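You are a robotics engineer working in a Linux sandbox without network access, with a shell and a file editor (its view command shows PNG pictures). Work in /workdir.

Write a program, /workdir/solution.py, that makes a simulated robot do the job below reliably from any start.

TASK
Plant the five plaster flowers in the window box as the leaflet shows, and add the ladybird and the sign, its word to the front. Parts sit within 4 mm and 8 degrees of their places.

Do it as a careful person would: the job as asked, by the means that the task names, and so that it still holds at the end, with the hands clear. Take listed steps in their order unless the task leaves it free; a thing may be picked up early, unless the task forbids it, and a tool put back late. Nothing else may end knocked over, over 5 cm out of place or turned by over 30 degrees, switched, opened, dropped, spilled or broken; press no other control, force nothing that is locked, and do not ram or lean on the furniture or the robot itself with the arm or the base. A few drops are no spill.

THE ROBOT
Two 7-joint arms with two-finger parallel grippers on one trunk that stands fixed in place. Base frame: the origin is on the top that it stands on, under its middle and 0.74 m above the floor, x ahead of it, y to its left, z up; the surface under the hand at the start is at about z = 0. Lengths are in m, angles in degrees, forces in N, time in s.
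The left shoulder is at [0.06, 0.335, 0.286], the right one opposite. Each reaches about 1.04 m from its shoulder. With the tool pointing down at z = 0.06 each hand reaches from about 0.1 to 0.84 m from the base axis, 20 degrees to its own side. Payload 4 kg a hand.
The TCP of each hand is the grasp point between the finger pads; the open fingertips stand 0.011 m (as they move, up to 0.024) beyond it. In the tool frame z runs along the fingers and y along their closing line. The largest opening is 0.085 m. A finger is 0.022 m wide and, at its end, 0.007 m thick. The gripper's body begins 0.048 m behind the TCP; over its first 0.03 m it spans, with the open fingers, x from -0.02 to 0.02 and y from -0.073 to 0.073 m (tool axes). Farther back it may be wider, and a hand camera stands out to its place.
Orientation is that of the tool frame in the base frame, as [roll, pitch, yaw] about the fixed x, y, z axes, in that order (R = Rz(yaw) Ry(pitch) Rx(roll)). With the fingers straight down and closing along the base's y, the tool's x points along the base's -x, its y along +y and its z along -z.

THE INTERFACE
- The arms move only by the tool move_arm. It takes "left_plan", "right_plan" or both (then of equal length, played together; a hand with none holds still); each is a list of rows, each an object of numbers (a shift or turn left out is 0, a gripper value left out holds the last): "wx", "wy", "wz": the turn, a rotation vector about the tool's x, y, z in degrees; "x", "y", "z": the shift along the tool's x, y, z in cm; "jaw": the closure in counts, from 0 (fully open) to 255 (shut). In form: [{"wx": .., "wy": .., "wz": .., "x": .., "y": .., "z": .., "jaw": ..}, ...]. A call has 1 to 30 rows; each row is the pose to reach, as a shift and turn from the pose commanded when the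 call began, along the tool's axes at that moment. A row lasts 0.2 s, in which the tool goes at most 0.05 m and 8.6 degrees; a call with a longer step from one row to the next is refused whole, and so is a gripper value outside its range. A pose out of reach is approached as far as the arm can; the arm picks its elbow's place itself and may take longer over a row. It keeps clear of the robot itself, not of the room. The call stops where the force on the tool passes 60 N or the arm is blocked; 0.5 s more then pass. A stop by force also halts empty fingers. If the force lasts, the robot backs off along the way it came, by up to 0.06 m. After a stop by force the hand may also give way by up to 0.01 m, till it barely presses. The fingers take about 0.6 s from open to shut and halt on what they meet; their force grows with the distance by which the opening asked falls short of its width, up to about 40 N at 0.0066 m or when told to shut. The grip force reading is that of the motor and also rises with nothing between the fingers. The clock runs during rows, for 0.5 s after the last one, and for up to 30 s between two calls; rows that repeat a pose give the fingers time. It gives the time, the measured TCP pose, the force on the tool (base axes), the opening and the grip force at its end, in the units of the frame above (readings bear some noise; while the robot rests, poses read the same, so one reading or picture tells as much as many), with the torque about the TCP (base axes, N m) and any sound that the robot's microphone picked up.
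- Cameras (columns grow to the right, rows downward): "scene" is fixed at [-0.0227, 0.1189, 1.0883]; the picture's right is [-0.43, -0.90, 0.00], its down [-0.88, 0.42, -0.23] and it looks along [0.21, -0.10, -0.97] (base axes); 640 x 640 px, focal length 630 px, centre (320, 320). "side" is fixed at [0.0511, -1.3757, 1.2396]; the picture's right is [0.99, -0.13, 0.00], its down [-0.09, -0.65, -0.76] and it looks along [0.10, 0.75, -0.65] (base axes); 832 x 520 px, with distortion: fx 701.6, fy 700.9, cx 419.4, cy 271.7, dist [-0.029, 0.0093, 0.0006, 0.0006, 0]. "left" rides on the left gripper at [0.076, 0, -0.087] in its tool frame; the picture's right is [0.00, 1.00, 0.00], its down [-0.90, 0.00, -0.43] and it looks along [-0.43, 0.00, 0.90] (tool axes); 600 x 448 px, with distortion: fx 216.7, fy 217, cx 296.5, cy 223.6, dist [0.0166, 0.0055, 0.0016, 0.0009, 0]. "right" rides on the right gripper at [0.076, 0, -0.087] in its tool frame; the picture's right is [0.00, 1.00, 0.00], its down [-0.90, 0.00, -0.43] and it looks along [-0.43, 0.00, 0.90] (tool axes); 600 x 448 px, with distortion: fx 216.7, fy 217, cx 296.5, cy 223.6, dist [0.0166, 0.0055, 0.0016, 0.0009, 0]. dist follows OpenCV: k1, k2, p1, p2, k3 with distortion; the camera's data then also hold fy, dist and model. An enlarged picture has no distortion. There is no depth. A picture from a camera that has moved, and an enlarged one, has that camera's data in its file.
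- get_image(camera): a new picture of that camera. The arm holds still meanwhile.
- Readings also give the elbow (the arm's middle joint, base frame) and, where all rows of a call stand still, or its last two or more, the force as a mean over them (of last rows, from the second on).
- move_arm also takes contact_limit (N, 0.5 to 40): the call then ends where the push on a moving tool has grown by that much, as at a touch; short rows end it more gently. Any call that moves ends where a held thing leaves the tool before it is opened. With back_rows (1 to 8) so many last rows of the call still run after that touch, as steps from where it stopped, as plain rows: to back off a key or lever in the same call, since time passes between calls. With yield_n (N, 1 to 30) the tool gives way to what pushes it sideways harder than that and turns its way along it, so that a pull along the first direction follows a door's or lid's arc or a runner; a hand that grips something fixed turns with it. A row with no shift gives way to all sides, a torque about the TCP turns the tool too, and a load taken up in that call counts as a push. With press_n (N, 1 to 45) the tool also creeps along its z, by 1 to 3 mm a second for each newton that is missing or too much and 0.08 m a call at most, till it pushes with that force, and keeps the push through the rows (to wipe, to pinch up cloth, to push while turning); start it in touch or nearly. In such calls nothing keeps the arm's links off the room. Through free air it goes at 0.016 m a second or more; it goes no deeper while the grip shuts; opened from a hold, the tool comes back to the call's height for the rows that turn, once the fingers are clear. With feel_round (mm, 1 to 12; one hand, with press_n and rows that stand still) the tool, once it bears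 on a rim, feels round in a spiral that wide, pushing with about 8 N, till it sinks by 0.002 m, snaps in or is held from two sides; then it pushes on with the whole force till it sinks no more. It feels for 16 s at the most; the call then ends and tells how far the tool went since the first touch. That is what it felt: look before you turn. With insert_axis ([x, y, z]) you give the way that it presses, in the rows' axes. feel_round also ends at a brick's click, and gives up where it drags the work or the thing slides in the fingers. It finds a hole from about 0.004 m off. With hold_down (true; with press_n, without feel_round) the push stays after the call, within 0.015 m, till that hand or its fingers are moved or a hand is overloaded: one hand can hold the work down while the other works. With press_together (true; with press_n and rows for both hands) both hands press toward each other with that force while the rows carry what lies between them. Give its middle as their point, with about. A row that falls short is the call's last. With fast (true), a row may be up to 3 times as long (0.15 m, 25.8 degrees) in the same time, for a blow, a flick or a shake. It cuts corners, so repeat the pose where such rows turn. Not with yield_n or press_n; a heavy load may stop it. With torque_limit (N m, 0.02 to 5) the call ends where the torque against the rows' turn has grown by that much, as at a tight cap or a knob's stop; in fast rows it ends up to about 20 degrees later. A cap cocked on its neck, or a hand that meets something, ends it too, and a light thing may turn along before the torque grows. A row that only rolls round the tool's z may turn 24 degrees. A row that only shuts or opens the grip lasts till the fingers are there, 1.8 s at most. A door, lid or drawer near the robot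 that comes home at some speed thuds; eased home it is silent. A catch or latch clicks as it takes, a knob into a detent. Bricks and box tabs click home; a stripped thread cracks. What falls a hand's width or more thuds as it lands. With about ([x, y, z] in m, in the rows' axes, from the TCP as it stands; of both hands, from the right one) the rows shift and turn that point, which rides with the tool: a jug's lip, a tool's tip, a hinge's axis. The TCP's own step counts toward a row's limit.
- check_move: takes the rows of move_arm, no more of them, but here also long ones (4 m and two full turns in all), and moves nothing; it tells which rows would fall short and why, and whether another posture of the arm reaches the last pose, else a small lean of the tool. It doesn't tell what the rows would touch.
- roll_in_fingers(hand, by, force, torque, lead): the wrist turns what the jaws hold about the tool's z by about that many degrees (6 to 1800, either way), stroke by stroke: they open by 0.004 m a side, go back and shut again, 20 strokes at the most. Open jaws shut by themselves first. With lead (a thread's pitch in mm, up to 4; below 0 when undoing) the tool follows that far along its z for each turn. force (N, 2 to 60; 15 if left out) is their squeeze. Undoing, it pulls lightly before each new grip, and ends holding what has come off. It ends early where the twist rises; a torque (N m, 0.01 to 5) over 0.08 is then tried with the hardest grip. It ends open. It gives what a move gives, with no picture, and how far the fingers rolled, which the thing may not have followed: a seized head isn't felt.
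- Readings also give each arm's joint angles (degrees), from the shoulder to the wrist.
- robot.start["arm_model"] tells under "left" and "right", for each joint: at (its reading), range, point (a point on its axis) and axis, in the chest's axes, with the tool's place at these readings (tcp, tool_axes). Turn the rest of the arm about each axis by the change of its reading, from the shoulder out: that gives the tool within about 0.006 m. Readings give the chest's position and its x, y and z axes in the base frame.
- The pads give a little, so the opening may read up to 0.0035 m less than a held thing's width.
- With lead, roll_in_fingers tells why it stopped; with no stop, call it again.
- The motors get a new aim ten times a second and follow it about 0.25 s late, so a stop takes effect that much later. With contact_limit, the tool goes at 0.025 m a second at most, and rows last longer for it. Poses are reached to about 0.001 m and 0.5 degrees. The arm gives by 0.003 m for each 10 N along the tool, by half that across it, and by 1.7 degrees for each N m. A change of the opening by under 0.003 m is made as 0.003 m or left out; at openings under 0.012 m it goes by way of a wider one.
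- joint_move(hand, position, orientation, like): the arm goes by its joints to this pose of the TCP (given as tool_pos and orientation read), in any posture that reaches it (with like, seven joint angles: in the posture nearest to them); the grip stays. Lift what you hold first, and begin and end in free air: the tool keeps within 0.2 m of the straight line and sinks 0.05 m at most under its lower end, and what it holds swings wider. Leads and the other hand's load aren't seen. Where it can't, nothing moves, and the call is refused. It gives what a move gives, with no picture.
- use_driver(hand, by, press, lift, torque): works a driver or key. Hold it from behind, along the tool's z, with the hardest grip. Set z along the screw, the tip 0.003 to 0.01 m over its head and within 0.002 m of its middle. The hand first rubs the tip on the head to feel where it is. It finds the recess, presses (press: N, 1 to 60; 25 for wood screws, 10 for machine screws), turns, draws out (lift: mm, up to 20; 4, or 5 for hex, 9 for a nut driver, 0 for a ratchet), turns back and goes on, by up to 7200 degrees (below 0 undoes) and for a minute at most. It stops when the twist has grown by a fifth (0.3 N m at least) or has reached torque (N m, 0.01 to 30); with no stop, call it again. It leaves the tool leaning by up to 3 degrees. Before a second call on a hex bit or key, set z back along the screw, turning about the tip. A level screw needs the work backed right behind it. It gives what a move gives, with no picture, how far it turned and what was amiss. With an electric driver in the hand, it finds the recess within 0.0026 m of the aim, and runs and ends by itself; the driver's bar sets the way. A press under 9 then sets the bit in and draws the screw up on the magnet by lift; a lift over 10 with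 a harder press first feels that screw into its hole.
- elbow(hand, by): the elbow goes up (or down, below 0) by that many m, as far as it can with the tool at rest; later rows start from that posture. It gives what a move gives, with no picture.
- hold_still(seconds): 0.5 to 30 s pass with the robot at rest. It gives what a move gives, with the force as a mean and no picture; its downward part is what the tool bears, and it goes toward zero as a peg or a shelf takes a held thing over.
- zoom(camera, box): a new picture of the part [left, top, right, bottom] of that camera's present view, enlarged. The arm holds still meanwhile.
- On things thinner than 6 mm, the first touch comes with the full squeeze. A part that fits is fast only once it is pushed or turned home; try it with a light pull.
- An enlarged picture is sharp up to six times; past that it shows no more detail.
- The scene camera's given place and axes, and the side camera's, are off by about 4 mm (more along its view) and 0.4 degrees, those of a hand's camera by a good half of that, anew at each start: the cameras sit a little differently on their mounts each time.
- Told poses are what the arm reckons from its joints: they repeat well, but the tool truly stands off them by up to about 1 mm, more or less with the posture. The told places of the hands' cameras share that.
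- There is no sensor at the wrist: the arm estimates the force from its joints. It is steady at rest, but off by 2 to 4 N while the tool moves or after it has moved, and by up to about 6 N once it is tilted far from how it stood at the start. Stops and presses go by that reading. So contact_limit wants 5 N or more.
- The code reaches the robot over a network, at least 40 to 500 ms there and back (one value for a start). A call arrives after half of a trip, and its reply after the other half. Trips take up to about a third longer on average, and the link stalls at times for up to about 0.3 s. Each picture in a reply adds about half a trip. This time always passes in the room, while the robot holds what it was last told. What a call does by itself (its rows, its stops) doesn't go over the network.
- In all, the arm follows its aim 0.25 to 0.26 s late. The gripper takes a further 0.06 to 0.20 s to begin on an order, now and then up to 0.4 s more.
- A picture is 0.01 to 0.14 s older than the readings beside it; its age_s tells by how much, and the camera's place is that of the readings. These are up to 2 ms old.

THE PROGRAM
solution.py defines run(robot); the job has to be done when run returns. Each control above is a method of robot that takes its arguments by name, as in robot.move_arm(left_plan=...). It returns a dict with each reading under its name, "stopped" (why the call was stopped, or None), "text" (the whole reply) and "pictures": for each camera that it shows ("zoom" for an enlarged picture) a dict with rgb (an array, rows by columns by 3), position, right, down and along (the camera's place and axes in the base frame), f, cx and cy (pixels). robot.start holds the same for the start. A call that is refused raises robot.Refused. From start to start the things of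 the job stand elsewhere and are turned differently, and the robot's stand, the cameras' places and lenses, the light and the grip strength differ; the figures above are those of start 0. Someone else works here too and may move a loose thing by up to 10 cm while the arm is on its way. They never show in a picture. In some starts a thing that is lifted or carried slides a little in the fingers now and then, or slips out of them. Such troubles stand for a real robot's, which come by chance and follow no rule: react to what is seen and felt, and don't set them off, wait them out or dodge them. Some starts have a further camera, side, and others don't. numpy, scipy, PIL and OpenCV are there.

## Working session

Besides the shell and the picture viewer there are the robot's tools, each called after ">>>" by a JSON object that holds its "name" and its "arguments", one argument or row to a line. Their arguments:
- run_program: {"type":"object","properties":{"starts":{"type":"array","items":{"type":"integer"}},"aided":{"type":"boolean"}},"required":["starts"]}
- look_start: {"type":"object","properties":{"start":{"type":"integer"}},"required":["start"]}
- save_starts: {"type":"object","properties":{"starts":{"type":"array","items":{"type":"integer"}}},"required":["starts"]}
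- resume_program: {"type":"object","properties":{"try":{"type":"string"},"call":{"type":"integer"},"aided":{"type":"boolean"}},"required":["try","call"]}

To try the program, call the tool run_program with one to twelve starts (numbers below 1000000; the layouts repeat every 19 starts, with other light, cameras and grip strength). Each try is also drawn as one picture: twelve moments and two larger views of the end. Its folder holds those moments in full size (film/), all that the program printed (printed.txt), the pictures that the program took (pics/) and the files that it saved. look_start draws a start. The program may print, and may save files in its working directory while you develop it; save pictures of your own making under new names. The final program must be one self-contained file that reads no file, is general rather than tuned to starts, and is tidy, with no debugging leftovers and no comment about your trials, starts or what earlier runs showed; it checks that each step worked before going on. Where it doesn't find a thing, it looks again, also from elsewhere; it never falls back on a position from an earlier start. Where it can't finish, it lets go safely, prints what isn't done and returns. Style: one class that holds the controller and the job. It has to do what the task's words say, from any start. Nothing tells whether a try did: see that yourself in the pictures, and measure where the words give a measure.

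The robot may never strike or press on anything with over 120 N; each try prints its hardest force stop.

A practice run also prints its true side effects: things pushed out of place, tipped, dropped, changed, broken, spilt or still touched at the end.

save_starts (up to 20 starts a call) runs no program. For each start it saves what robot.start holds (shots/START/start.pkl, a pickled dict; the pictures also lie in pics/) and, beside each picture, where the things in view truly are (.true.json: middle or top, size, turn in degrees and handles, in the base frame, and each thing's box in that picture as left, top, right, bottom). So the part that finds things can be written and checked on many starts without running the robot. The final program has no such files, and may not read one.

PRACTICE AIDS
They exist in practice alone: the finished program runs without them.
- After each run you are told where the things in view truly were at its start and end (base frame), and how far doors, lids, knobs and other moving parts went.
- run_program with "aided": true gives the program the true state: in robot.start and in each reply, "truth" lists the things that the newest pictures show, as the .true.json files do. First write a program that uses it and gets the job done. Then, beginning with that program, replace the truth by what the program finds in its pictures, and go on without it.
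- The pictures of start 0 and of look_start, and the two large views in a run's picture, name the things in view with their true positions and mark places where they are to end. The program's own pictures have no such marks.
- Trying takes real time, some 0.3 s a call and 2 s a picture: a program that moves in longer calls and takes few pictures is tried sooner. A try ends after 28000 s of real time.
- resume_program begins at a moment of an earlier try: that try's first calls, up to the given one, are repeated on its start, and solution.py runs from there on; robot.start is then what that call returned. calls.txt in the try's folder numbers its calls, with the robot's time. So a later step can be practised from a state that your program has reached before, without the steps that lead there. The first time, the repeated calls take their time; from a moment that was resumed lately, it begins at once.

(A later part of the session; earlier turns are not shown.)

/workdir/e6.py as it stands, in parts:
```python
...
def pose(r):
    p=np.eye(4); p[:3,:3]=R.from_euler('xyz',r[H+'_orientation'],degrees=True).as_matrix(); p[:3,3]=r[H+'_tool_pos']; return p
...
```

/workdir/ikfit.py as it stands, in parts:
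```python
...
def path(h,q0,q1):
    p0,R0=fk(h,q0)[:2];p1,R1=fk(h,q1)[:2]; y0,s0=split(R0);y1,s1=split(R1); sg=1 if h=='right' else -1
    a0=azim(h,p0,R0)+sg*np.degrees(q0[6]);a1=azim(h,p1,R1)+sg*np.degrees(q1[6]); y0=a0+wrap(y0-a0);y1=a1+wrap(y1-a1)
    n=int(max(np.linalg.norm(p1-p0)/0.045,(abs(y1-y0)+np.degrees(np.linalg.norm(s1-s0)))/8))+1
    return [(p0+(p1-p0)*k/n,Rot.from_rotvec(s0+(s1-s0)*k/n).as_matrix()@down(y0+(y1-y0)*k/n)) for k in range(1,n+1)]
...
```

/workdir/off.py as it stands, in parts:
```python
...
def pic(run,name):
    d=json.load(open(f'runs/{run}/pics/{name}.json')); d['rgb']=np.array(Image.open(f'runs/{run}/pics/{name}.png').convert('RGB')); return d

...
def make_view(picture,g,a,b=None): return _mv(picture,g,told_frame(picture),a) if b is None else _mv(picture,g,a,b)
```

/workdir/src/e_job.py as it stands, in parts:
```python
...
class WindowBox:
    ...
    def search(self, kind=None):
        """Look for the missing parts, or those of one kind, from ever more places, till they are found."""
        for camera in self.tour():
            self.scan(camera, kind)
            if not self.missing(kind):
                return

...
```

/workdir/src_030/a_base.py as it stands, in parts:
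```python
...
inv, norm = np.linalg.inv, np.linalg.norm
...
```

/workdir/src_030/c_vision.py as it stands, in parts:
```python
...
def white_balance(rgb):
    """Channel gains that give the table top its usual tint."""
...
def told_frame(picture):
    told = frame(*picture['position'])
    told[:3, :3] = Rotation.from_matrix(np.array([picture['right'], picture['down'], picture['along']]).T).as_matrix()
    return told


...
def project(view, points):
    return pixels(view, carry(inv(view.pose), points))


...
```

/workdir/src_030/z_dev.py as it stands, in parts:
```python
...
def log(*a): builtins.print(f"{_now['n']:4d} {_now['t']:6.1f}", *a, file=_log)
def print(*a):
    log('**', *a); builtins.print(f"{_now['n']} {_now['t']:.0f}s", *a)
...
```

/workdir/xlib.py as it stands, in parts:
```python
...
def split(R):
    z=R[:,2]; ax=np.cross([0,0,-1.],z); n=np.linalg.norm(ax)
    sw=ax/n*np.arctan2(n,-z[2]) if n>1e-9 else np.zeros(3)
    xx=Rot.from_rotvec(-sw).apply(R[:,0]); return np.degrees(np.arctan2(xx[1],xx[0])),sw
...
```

```bash
cd /workdir; awk '$1>=83 && $1<=102' runs/031_start80/log.txt | sed 's/ q \[[^]]*\]//; s/  */ /g' | cut -c1-200; echo; awk '$1>=79 && $1<=94' runs/031_start69/log.txt | sed 's/ q \[[^]]*\]//; s/  */ /g' | cut -c1-200; echo; awk '$1>=82 && $1<=90' runs/031_start79/log.txt | sed 's/ q \[[^]]*\]//; s/  */ /g' | cut -c1-200;  awk '$1>=169 && $1<=177' runs/031_start79/log.txt | sed 's/ q \[[^]]*\]//; s/  */ /g' | cut -c1-200
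```

```text
 83 202.3 jaw l [436.7 394.4 145. ] [-179.9, 0.2, -0.5] F [-1.5, -0.7, 0.1] w 9.9 8.1
 84 203.9 mv l [436.9 394.4 179.7] [-179.9, 0.2, -0.4] F [1.3, -0.4, 0.0] w 9.9 8.2
 85 205.6 mv l [437.5 394.7 239.8] [-179.9, 0.2, -0.4] F [0.8, -1.5, -0.6] w 9.9 8.0
 86 206.6 jaw l [437.4 394.7 239.5] [-179.9, 0.2, -0.4] F [0.6, -1.7, -0.5] w 9.9 8.2
 86 206.6 plan 0.06 ('left', '[397.4 30.0 153.0 y-94.8 lean0.1]', 'w 10 tight 0.00')
 87 208.4 mv l [437. 394.5 322.2] [-179.9, 0.2, -0.4] F [0.5, -2.1, 0.2] w 9.9 8.1
 88 211.7 jm l [398.1 30.3 322. ] [179.9, -0.4, -94.8] F [1.2, -2.0, 1.0] w 9.9 8.4
 89 213.7 mv l [397.3 29.8 241.7] [179.9, -0.3, -94.8] F [1.8, -1.2, 1.6] w 9.9 8.5
 90 213.7 loose long stem
 90 213.7 load (0.9 -0.1 0.1 | -0.4 -0.4 -0.2) tool axes (-0.0 0.8 0.1 | 0.4 -0.4 -0.2) [0.96, 0.95, 0.96, 0.95, 0.95, 0.95, 0.84]
 90 213.7 place [398.0 29.8 15.6 y-94.7 lean0.1] planter [376.1 31.6 0.0 y-94.7 lean0.0] rel (-0.0 0.6 -0.4 | -0.1 -0.0 0.1) [0.77]
 91 218.2 feel l [397.2 30.3 181.1] [-179.8, 0.0, -94.8] F [2.0, 0.1, -0.2] w 9.9 8.1
 92 223.0 feel l [397.8 29.6 150.4] [-179.8, 0.3, -94.3] F [0.5, 0.0, -1.4] w 9.9 7.7 stopped in row 18 (left hand): TOUCH
 93 224.1 jaw l [397.7 29.7 150.4] [-179.8, 0.3, -94.3] F [0.8, -0.2, -1.3] w 9.9 7.9
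 94 225.8 jaw l [397.7 29.7 150.4] [-179.8, 0.3, -94.3] F [0.7, 0.0, -1.3] w 23.1 0.1
 94 225.8 ** long stem: it has left the fingers
 96 225.8 measure long stem True [398.4 29.7 16.0 y-96.0 lean0.2] (0.1 0.4 0.0 | -0.1 -0.2 -1.3) [0.93, 0.95]
 96 225.8 scan left ['long stem[398.4 29.7 16.0 y-96.0 lean0.2]'] missing []
 96 225.8 done long stem (0.1 0.4 0.0 | -0.1 -0.2 -1.3)
 96 225.8 ===== medium stem x -60 cpu 23
 96 225.8 plan 0.12 ('left', '[454.2 329.2 118.6 y-74.6 lean0.0]', 'w 10 tight 0.00')
 97 229.0 mv l [397.2 29.9 209.6] [-179.8, 0.3, -94.3] F [0.2, -0.2, -0.8] w 23.1 0.0
 98 231.9 jm l [454.2 329.7 295.6] [-179.9, -0.2, -74.6] F [0.7, -0.5, 0.7] w 23.1 0.0
 99 234.0 mv l [454.2 328.9 213.7] [-179.9, -0.2, -74.7] F [1.8, -1.1, 0.8] w 23.1 0.2
 100 234.0 measure medium stem True [454.8 326.2 8.0 y-73.4 lean0.1] (3.1 -0.2 0.0 | -0.0 -0.1 1.2) [0.88, 0.87]
 101 235.8 jaw l [454.3 328.9 213.9] [-179.9, -0.2, -74.7] F [1.7, -1.2, 0.8] w 23.1 0.1
 102 241.0 feel l [455. 326.4 118.9] [179.9, -0.1, -73.2] F [0.0, -0.7, -0.2] w 23.1 0.0

 79 162.3 mv l [405.9 335.2 239.3] [180.0, 0.0, 49.0] F [-0.9, 1.1, 0.8] w 77.5 0.1
 80 162.3 measure long stem True [405.7 336.2 8.0 y-84.4 lean0.1] (-0.8 0.2 0.0 | 0.1 -0.0 1.5) [0.91, 0.9]
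 81 163.8 jaw l [405.9 335.2 239.6] [180.0, -0.1, 49.0] F [-0.9, 1.2, 0.8] w 23.8 0.1
 82 168.8 feel l [405.3 335.9 144.1] [-179.9, 0.0, 50.5] F [0.1, 0.6, 1.2] w 23.8 0.0
 83 174.3 jaw l [405.5 336.1 145. ] [-179.9, 0.0, 50.5] F [0.0, 1.0, 0.7] w 9.9 7.4
 84 175.3 jaw l [405.5 336.1 144.9] [-179.9, 0.0, 50.5] F [0.0, 1.0, 0.6] w 24.4 0.1
 85 176.6 mv l [405.4 336. 179.5] [-179.9, 0.0, 50.5] F [0.1, -0.1, -1.0] w 24.4 0.0
 86 178.0 mv l [405. 335.7 239.5] [-179.9, 0.0, 50.5] F [0.1, 0.5, -1.0] w 24.4 0.0
 86 178.0 ** long stem: the fingers did not get hold of it
 86 178.0 plan 0.12 ('left', '[405.5 336.2 144.6 y35.6 lean0.1]', 'w 10 tight 0.00')
 87 179.7 mv l [404.8 336.4 239.2] [-179.9, 0.0, 35.8] F [-1.3, 0.4, -0.4] w 24.4 0.1
 88 179.7 measure long stem True [405.6 336.0 8.0 y-85.0 lean0.1] (0.2 -0.1 0.0 | -0.0 -0.0 -0.6) [0.9, 0.89]
 89 180.7 jaw l [404.8 336.3 239.3] [-179.9, 0.0, 35.8] F [-1.2, 0.4, -0.3] w 24.4 0.1
 90 185.6 feel l [405.6 335.5 144.4] [-179.9, 0.0, 35.3] F [0.3, 0.5, 1.7] w 24.4 0.1
 91 191.2 jaw l [405.6 335.5 144.5] [-179.9, 0.0, 34.8] F [0.3, 0.5, 2.4] w 9.9 9.3
 92 192.5 mv l [405.1 336.5 180.3] [-179.9, 0.0, 34.8] F [0.2, 0.7, -1.1] w 9.9 9.0
 93 193.9 mv l [405. 336.5 240. ] [-179.9, 0.0, 34.8] F [0.0, 1.2, -0.4] w 9.9 9.5
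 93 193.9 plan 0.05 ('left', '[352.2 17.2 152.5 y30.2 lean0.1]', 'w 10 tight 0.00')
 94 195.3 mv l [405. 336.4 322.3] [-179.9, 0.0, 34.8] F [-0.4, 0.4, 0.0] w 9.9 9.3

 82 168.2 mv l [335.9 231.6 237. ] [-179.9, 15.1, 23.4] F [1.9, -0.2, 2.0] w 85.2 0.0
 83 168.2 measure long stem True [321.5 222.8 8.0 y-111.9 lean0.1] (0.9 2.8 -0.0 | -0.0 -0.1 -0.5) [0.73, 0.75]
 84 169.7 jaw l [335.9 231.7 237.2] [-179.9, 15.0, 23.4] F [2.1, -0.4, 1.9] w 23.7 0.1
 85 174.8 feel l [324. 223.7 144.1] [-179.9, 15.1, 23.4] F [2.1, -0.4, 2.3] w 23.7 0.0
 86 180.4 jaw l [324.1 223.8 144.3] [180.0, 15.0, 23.1] F [1.9, -0.2, 2.9] w 10.0 7.9
 87 181.4 jaw l [324.1 223.8 144.2] [-179.9, 15.0, 23.1] F [1.9, -0.3, 2.8] w 24.4 0.1
 88 182.8 mv l [323.8 223.8 179.6] [180.0, 15.0, 23.1] F [1.8, 1.2, -0.6] w 24.4 0.0
 89 184.2 mv l [338.3 230.4 237.2] [180.0, 15.0, 23.1] F [-0.5, 0.1, -0.4] w 24.4 0.1
 89 184.2 ** long stem: the fingers did not get hold of it
 89 184.2 plan 0.53 ('left', '[321.7 222.9 144.6 y23.1 lean0.1]', 'w 10 tight 0.41')
 90 186.5 mv l [322.1 222.8 239.6] [179.8, 0.1, 23.1] F [2.8, 2.3, 0.6] w 24.4 0.0
 169 349.7 mv r [207.1 212.1 185.5] [-179.8, 15.1, -126.3] F [1.0, -0.2, 0.3] w 77.6 0.1
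 170 349.7 measure short stem True [220.1 224.9 8.0 y-111.3 lean0.1] (1.0 2.9 -0.0 | 0.1 0.0 0.2) [0.85, 0.85]
 171 351.2 jaw r [207.2 212. 185.4] [-179.8, 15.2, -126.3] F [0.9, -0.4, 0.5] w 23.7 0.1
 172 356.2 feel r [218.3 223.1 92.1] [-179.8, 15.1, -126.4] F [0.1, 0.6, 2.2] w 23.7 0.0
 173 361.8 jaw r [218.3 223.1 92.2] [-179.8, 15.1, -126.3] F [0.0, 0.6, 2.3] w 10.0 7.2
 174 362.8 jaw r [218.3 223.1 92.2] [-179.9, 15.1, -126.3] F [0.1, 0.6, 2.2] w 24.4 0.1
 175 364.2 mv r [218.6 222.5 127.4] [-179.9, 15.1, -126.4] F [0.6, 0.3, 2.0] w 24.4 0.1
 176 365.6 mv r [209.2 209.9 185.2] [-179.9, 15.1, -126.4] F [-0.6, -0.7, 1.6] w 24.1 0.1
 176 365.6 ** short stem: the fingers did not get hold of it
 176 365.6 plan 0.79 ('right', '[218.0 223.4 92.3 y-141.2 lean15.1]', 'w 10 tight 0.00')
 177 367.9 mv r [205.7 213.5 185.4] [-180.0, 15.1, -141.2] F [2.0, -1.5, -0.5] w 24.4 0.1
```

```bash
cd /workdir; cat > gf1.py <<'EOF'
import re,glob,sys
for f in sorted(sum((glob.glob(f'runs/{r}*/log.txt') for r in sys.argv[1:]),[])):
    out=[];prev=None;t0=0
    for l in open(f):
        m=re.search(r'^ *\d+ +(\S+) +(jaw|mv|jm|feel) ([lr]) .* w (\S+) (\S+)',l)
        if m:
            t,w,g=float(m[1]),float(m[4]),float(m[5])
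            if m[2]=='jaw' and prev=='feel' and g>2: out.append(f'{m[3]}{w:.0f}:{g:.0f}'+(f'({t-t0:.0f}s)' if t-t0>2.5 else ''))
            prev=m[2];t0=t
    print(f.split('/')[1],' '.join(out))
EOF
python gf1.py 025 027 031 | cut -c1-200
```

```text
025_start38 r31:20 l64:20 l10:22 l10:22 l10:22 l10:22 l10:22 l21:20 r21:20 r21:20 r21:20 l21:19 l38:20 r38:20 r42:20 l39:20 r39:19
025_start39 r31:19 r64:19 l10:7(6s) l10:8(6s) l10:9(6s) l10:9(6s) l10:9(6s) l10:9(6s) r21:19 r21:20 r21:19 l56:19 l21:19 l38:19 l38:19 l42:19 l39:19 l38:19
025_start41 r30:18 r64:17 l10:18 l10:18 l10:19 l10:18 l10:18 l21:17 l21:18 l21:18 r21:18 r21:17 l38:17 l38:17 r42:18 l39:18 l39:17
025_start42 r31:20 l64:19 l10:22 l10:22 l10:21 l10:22 l10:21 r21:20 r21:20 l56:20 l21:20 l56:19 l38:20 l38:19 r39:19 r39:20 r39:20
025_start43 l31:18 r64:17 l10:20 l10:20 l10:18 l10:17 r10:18 r21:17 r21:17 r21:17 r21:16 l56:19 l38:17 l38:18 l42:16 l39:17 r39:19
025_start46 l33:18 l64:18 l10:18 l10:18 l10:18 l10:18 l10:18 l21:18 l21:18 l21:18 l21:18 r21:18 l38:18 r38:17 l44:18 r39:18 r39:18
025_start47 l34:16 l64:17 l10:19 l10:19 l10:18 l10:19 l10:19 l21:17 l21:17 r21:17 r21:16 r56:19 l38:21 l42:16 r41:17 r39:21 r41:16
025_start52 r31:19 l64:19 l10:20 l10:20 l10:20 l10:20 l10:20 l21:19 r21:19 l21:18 r21:20 r21:18 l21:18 r38:19 r39:19 r39:18 r40:19
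025_start53 r31:18 l64:20 l10:20 l10:18 l10:18 l10:18 l10:18 l21:19 l21:20 r21:20 r21:19 r21:20 l38:20 r38:20 r42:19 l39:25 l39:18
025_start54 l30:20 l64:17 l10:18 l10:20 l10:18 l10:19 l10:18 l21:17 r21:17 r21:16 r56:16 l56:16 l38:17 l38:16 l40:17 r39:17 l39:19
025_start55 l31:17 l64:17 l10:21 l10:18 l10:18 l10:20 l10:18 r21:17 r21:17 r21:17 r21:18 l38:18 l42:18 r39:17 l39:18
025_start56 l31:19 l64:21 l10:21 l10:20 l10:20 l10:20 l10:20 l21:18 l21:19 r21:18 r21:18 l21:19 l38:19 r38:19 l41:18 l39:22 r39:18
027_start57 l30:19 l64:19 l10:16 l10:20 l10:19 l10:19 l10:19 l21:18 r21:18 r21:19 r21:19 l21:19 l38:19 r38:18 r41:17 l40:19 r39:18
027_start58 r31:20 r64:21 l10:28 l10:28 l10:28 l10:28 l10:27 r21:20 r21:20 r21:21 l56:20 l21:21 r21:20 l38:21 l38:20 l42:20 l39:24 l39:20
027_start59 l30:16 l64:16 l10:18 l10:18 l10:18 l10:18 l10:16 l21:17 l21:16 l21:16 r21:21 r56:16 r38:16 r42:18 r41:16 r39:20 r39:18
027_start60 r31:18 r64:18 l10:19 l10:19 l10:20 l10:20 l10:20 l21:18 l21:18 r21:18 r21:18 r21:18 l38:18 l38:18 r42:18 l39:18 l40:18
027_start61 r31:17 l64:17 l10:24 l10:22 l10:23 l10:22 l10:22 r21:20 r21:17 r21:17 l21:18 l56:20 l38:18 l38:20 r41:17 r39:17 r39:20
027_start62 l31:21 r64:22 l10:20 l10:29 l10:21 l10:20 r10:29 r21:22 r21:21 r21:21 r21:21 l56:17 l38:21 l38:21 l42:21 l39:22 r39:22
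027_start63 r31:26 l64:23 l10:26 l10:25 l10:24 l10:24 l10:25 l21:23 l21:24 r21:26 r21:26 r21:26 r38:26 r38:22 r41:26 r39:24 l39:22
027_start64 l31:19 l64:19 l10:18 l10:18 l10:17 l10:17 l10:16 l21:20 l21:20 l21:19 r21:19 r21:19 l38:19 l38:20 l41:19 r39:19 l39:19
027_start65 l33:21 l64:20 l10:20 l10:28 l10:28 l10:28 l10:28 l21:21 l21:20 l21:21 l21:21 l21:21 l38:20 r38:21 l42:20 r39:22 r39:18
027_start66 l31:19 l64:18 l10:20 l10:19 l10:19 l10:19 l10:19 l21:19 l21:19 r21:18 r21:18 r56:19 l38:18 l42:19 r42:18 r39:18 r41:18
027_start67 l31:28 l64:28 l10:27 l10:26 l10:28 l10:27 l10:27 l21:25 r21:25 l21:26 l21:29 r21:26 l38:25 l38:28 l42:25 l39:25 l39:25
027_start68 r31:20 l64:20 l10:17 l10:27 l10:27 l10:27 l10:28 l21:19 r21:20 r21:20 r56:20 r21:20 r38:18 r38:20 r42:20 l39:18 l39:20
031_start69 r31:20 l64:20 l10:7(6s) l10:9(6s) l10:10(6s) l10:10(6s) l10:10(6s) l10:10(6s) l21:20 r21:20 r21:20 r21:20 l56:20 l38:20 r38:21 r42:20 l39:20 r39:20
031_start70 l31:19 l64:19 l10:17 l10:17 l10:18 l10:17 l10:18 l21:19 r21:19 r21:20 r21:19 r21:19 l38:19 r38:19 r42:19 r39:19 r39:18
031_start71 r31:20 l64:24 l10:26 l10:26 l10:26 l10:26 l10:26 l21:24 l21:22 l21:23 r21:23 l21:23 r38:19 r38:23 r42:23 r39:24 l39:20
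031_start72 r30:18 l64:18 l10:19 l10:18 l10:18 l10:18 l10:18 l21:18 l21:18 r21:17 r21:18 r21:18 l38:18 r38:18 r42:18 l40:18 l39:18
031_start73 l31:16 l64:16 l10:18 l10:17 l10:18 l10:18 l10:18 l21:16 r21:17 r21:16 r56:18 l56:18 l38:16 l38:17 l41:16 r39:16 l39:18
031_start74 l31:16 l64:17 l10:18 l10:18 l10:18 l10:18 l10:18 r21:16 r21:16 r21:16 r21:16 r56:18 r38:16 r38:16 l42:16 r39:20 l39:16
031_start75 l31:23 l31:22 l64:22 l10:23 l10:24 l10:25 l10:25 l10:24 l21:22 l21:23 r21:25 r21:25 l21:23 l38:22 r38:22 r41:22 l39:23 r39:22
031_start76 l31:24 l64:23 l10:27 l10:24 l10:24 l10:26 l10:25 l21:23 r21:23 r21:23 r21:24 l21:23 l38:23 r38:23 r42:23 l39:24 r39:19
031_start77 r31:20 r64:20 l10:28 l10:28 l10:28 l10:28 l10:28 r21:21 r21:21 r21:20 l56:20 l21:20 l21:20 l38:20 l38:20 l42:20 l39:20 l38:20
031_start78 l31:25 l64:24 l10:28 l10:28 l10:27 l10:28 l10:28 l21:25 l21:25 r21:25 r21:25 r56:20 r38:28 r42:25 r42:24 r39:24 r39:21
031_start79 r31:21 r64:21 l10:8(6s) l10:10(6s) l10:10(6s) l10:10(6s) l10:10(6s) r10:7(6s) r10:11(6s) r21:21 l21:21 l21:21 r56:21 r21:21 l38:21 l38:21 r42:21 l39:21 l41:21
031_start80 r31:21 l64:21 l10:8(6s) l10:8 l10:10(6s) l10:11(6s) l10:10(6s) l10:11(6s) l21:21 r21:21 r21:21 l21:22 l56:21 l38:21 l38:21 r41:21 r39:21 r39:21
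```

```bash
cd /workdir; F='s/ q \[[^]]*\]//; s/  */ /g'; awk '$1>=283 && $1<=289' runs/024_start20/log.txt | sed "$F" | cut -c1-190; echo; awk '$1>=319 && $1<=325' runs/024_start20/log.txt | sed "$F" | cut -c1-190; echo; awk '$1>=291 && $1<=302' runs/025_start52/log.txt | sed "$F" | cut -c1-190; echo; grep -c "otherwise than" runs/027*/printed.txt | tr '\n' ' '; for s in 70:264 71:248 74:223 78:208 79:267; do awk -v n=${s#*:} '$1>=n-4 && $1<=n+1' runs/031_start${s%:*}/log.txt | grep -E "plan|load|place" | cut -c1-210; echo; done
```

```text
 283 602.8 mv l [ 40.6 -119.6 86.8] [180.0, 30.1, -43.7] F [-0.3, 1.3, 2.2] w 23.9 0.1
 284 602.8 measure leaf pair True [10.8 -94.1 0.0 y46.4 lean0.0] (-2.2 -0.3 0.0 | 0.0 0.0 0.3) [0.99, 0.99, 0.99, 0.99]
 285 605.2 jaw l [ 40.6 -119.7 86.7] [180.0, 30.0, -43.7] F [-0.4, 1.4, 2.4] w 70.7 0.1
 286 609.3 feel l [ 17.4 -100.9 25.4] [180.0, 30.0, -43.7] F [0.0, 1.1, 0.8] w 70.7 0.0
 287 612.0 jaw l [ 18.6 -101.6 27.2] [180.0, 30.0, -43.8] F [0.2, -0.4, 1.7] w 52.1 0.0 stopped in row 1 (left hand): the held thing left the tool; the commanded pose is now the measured one
 288 613.5 jaw l [ 18.7 -101.7 27.4] [180.0, 30.0, -43.8] F [0.8, -0.9, 2.9] w 47.1 0.9
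 289 614.7 jaw l [ 18.7 -101.6 27.3] [180.0, 30.0, -43.8] F [0.6, -0.6, 2.0] w 70.4 0.1

 319 676.1 measure leaf pair True [85.5 -30.0 0.0 y111.9 lean0.0] (-0.3 0.4 0.0 | 0.0 0.0 0.2) [1.0, 1.0, 1.0, 1.0]
 320 678.4 jaw l [122.3 -14.9 86.8] [-179.7, 30.1, 21.9] F [0.7, 0.3, 1.1] w 70.1 0.1
 321 682.4 feel l [ 94.4 -26. 25.3] [-179.7, 30.1, 21.9] F [3.5, 0.0, 2.9] w 70.1 0.1
 322 683.9 jaw l [ 95.6 -27. 28.1] [179.7, 29.9, 21.6] F [5.6, -0.7, 8.3] w 52.4 14.7
 323 685.3 jaw l [ 95.6 -26.9 27.8] [179.8, 29.9, 21.7] F [3.0, 0.6, 5.1] w 48.7 3.7 stopped in row 1 (left hand): the held thing left the tool; the commanded pose is now the measured one
 324 687.2 jaw l [ 96.3 -26.9 28.6] [179.7, 29.9, 21.7] F [1.5, -0.1, 1.7] w 70.7 0.0
 325 688.5 mv l [ 94.6 -26.2 36.7] [179.7, 29.9, 21.7] F [0.8, -0.2, 3.3] w 70.7 0.1

 291 596.8 mv l [ 39.4 466.5 39.2] [179.7, 30.0, 149.3] F [0.6, -0.1, -0.5] w 20.7 18.8
 292 598.0 mv l [ 13.8 480.6 91.7] [179.7, 30.0, 149.3] F [2.2, 0.3, -2.0] w 20.7 18.7
 292 598.0 plan 0.20 ('left', '[327.1 21.3 97.7 y-68.5 lean29.9]', 'w 21 tight 0.00')
 293 601.5 mv l [ 13.7 481. 230.4] [179.9, 30.2, 149.5] F [-0.4, 1.1, 0.0] w 20.7 17.6
 294 604.4 jm l [ 93.8 527.4 330.4] [179.8, 0.0, 81.8] F [-0.5, 0.7, -2.7] w 20.7 17.5
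 295 608.1 jm l [377.4 417.7 321.5] [-177.7, 14.6, 6.9] F [1.6, 0.4, -0.3] w 20.7 17.8
 296 611.6 jm l [358.6 18.5 238.6] [-179.4, 29.3, -63.8] F [3.4, 0.3, 0.1] w 14.4 0.1 stopped (left hand): the held thing left the tool; the commanded pose is now the measured one
 297 612.6 jaw l [359.6 19.6 239.1] [-179.4, 29.2, -63.6] F [1.9, 0.6, -0.3] w 9.2 0.1
 298 614.0 jaw l [359.6 19.6 239. ] [-179.4, 29.2, -63.6] F [1.9, 0.6, -0.2] w 4.4 0.0
 298 614.0 ** leaf pair: it has left the fingers
 300 614.0 scan left ['leaf pair[408.4 41.5 0.0 y30.7 lean0.0]'] missing []
 300 614.0 plan inf None
 300 614.0 ** leaf pair: it is out of reach
 300 614.0 plan inf None
 300 614.0 ** leaf pair: it is out of reach
 300 614.0 plan inf None
 300 614.0 ** leaf pair: it is out of reach
 300 614.0 plan inf None
 300 614.0 ** leaf pair: it is out of reach
 300 614.0 plan inf None
 300 614.0 ** leaf pair: it is out of reach
 300 614.0 plan inf None
 300 614.0 ** leaf pair: it is out of reach
 300 614.0 plan inf None
 300 614.0 ** leaf pair: it is out of reach
 300 614.0 ===== yellow daisy x -120 cpu 34
 300 614.0 plan 0.57 ('right', '[66.4 136.9 29.8 y-167.7 lean0.0]', 'w 38 tight 0.00')
 301 622.5 jm l [255.6 529.9 359.5] [179.9, -0.3, -0.1] F [1.9, 0.9, -0.3] w 4.4 0.0
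 302 626.3 jm r [ 413.6 -187.9 300.9] [179.8, 0.1, 96.0] F [0.4, -0.9, 1.5] w 35.2 0.0

runs/027_start57/printed.txt:0 runs/027_start58/printed.txt:2 runs/027_start59/printed.txt:0 runs/027_start60/printed.txt:0 runs/027_start61/printed.txt:0 runs/027_start62/printed.txt:0 runs/027_start63/printed.txt:1 runs/027_start64/printed.txt:1 runs/027_start65/printed.txt:2 runs/027_start66/printed.txt:6 runs/027_start67/printed.txt:0 runs/027_start68/printed.txt:0  260  519.2 plan 0.17 ('right', '[368.8 -74.6 97.0 y-70.4 lean15.2]', 'w 21 tight 0.03')
 264  529.9 load (-0.8 0.4 0.0 | -0.0 -0.1 -7.6) tool axes (-0.9 0.4 -0.2 | 2.0 0.1 -7.4) [0.82, 0.82, 0.28, 0.81, 0.81, 0.82, 0.8]
 264  529.9 place [368.2 -79.1 67.9 y-53.1 lean0.3] planter [343.9 41.4 0.0 y-88.1 lean0.0] rel (0.1 -2.0 -0.4 | 0.2 -0.2 0.0) [0.99, 0.99]
 264  529.9 plan 0.30 ('right', '[366.3 -75.7 96.9 y-60.6 lean15.3]', 'w 21 tight 0.30')

 244  492.0 plan 2.78 ('right', '[311.1 271.0 96.8 y-38.7 lean15.0]', 'w 21 tight 2.74')
 248  497.0 load (-2.2 -0.5 0.2 | -0.0 0.0 12.6) tool axes (2.1 1.2 -0.3 | 3.3 0.0 12.1) [0.97, 0.19, 0.97, 0.97, 0.97, 0.97, 0.39]
 248  497.0 place [308.9 273.0 67.9 y-51.8 lean0.1] planter [293.8 151.7 0.0 y-86.8 lean0.0] rel (-0.2 0.1 -0.4 | -0.0 -0.1 0.0) [0.94, 0.93]
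 248  497.0 plan 1.19 ('right', '[311.9 269.4 96.6 y-49.3 lean15.0]', 'w 21 tight 1.18')

 219  465.9 plan 0.39 ('right', '[287.5 113.9 97.0 y111.2 lean15.3]', 'w 21 tight 0.25')
 223  476.5 load (-0.6 -0.2 -0.1 | -0.0 0.0 -6.8) tool axes (-0.5 0.1 0.0 | -1.8 -0.0 -6.5) [0.8, 0.8, 0.37, 0.8, 0.8, 0.8, 0.8]
 223  476.5 place [287.3 111.7 68.2 y127.7 lean0.1] planter [313.0 52.9 0.0 y92.7 lean0.0] rel (0.5 0.7 -0.1 | 0.1 0.1 0.0) [0.89, 0.9]
 223  476.5 plan 0.81 ('right', '[286.7 113.6 97.1 y119.5 lean15.3]', 'w 21 tight 0.80')

 208  453.8 load (0.5 -0.6 0.1 | -0.0 -0.1 -9.2) tool axes (0.7 0.0 -0.1 | -2.3 0.1 -8.9) [0.79, 0.79, 0.36, 0.79, 0.79, 0.79, 0.46]
 208  453.8 place [365.7 152.7 68.1 y-54.3 lean0.3] planter [344.9 92.8 0.0 y-89.3 lean0.0] rel (-0.0 -0.6 -0.2 | 0.0 -0.3 0.0) [0.89, 0.91]
 208  453.8 plan 0.86 ('left', '[364.6 155.7 97.2 y119.9 lean15.1]', 'w 21 tight 0.78')

 263  558.4 plan 0.74 ('right', '[378.9 37.1 92.0 y37.3 lean0.3]', 'w 56 tight 0.59')
 267  568.9 load (-0.5 -0.2 2.0 | 0.0 0.0 -15.7) tool axes (0.4 0.4 2.0 | 0.0 -0.0 -15.7) [1.0, 1.0, 0.32, 0.98, 0.98, 0.99, 0.04]
 267  568.9 place [379.2 36.8 69.1 y-55.5 lean0.1] planter [355.5 -82.9 0.0 y-90.5 lean0.0] rel (0.4 0.5 0.8 | -0.1 -0.1 -0.0) [0.96, 0.96]
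 267  568.9 plan 0.01 ('right', '[379.8 36.8 90.0 y50.1 lean0.1]', 'w 54 tight 0.00')
```

```bash
cd /workdir; cat > b1.py <<'EOF'
from off import *
import glob
run='031_start75'; G={c:white_balance(pic(run,os.path.basename(f)[:-4])['rgb']) for c in ('left','right','scene','side') for f in sorted(glob.glob(f'runs/{run}/pics/*_{c}.png'))[:1]}
ims=[]
for f in sorted(glob.glob(f'runs/{run}/pics/*.png'))[27:110]:
    n=os.path.basename(f)[:-4]; c=n.split('_')[1]
    if c=='zoom': continue
    p=pic(run,n); v=make_view(p,G[c],told_frame(p),np.eye(4)); x,y=project(v,np.array([.115,-.275,.01]))
    if 25<x<v.size[0]-25 and 25<y<v.size[1]-25 and len(ims)<21:
        r=int(np.clip(.06*v.focal/norm(v.pose[:3,3]-[.115,-.275,0]),20,70))
        im=cv2.resize(cv2.getRectSubPix(v.rgb[...,::-1].copy(),(2*r,2*r),(float(x),float(y))),(200,200),interpolation=cv2.INTER_CUBIC); cv2.putText(im,n,(3,14),0,.5,(0,255,255)); ims.append(im)
while len(ims)%7: ims.append(ims[0]*0)
cv2.imwrite('t.png',np.vstack([np.hstack(ims[k:k+7]) for k in range(0,len(ims),7)]))
EOF
python b1.py
```

```text
(no output)
```

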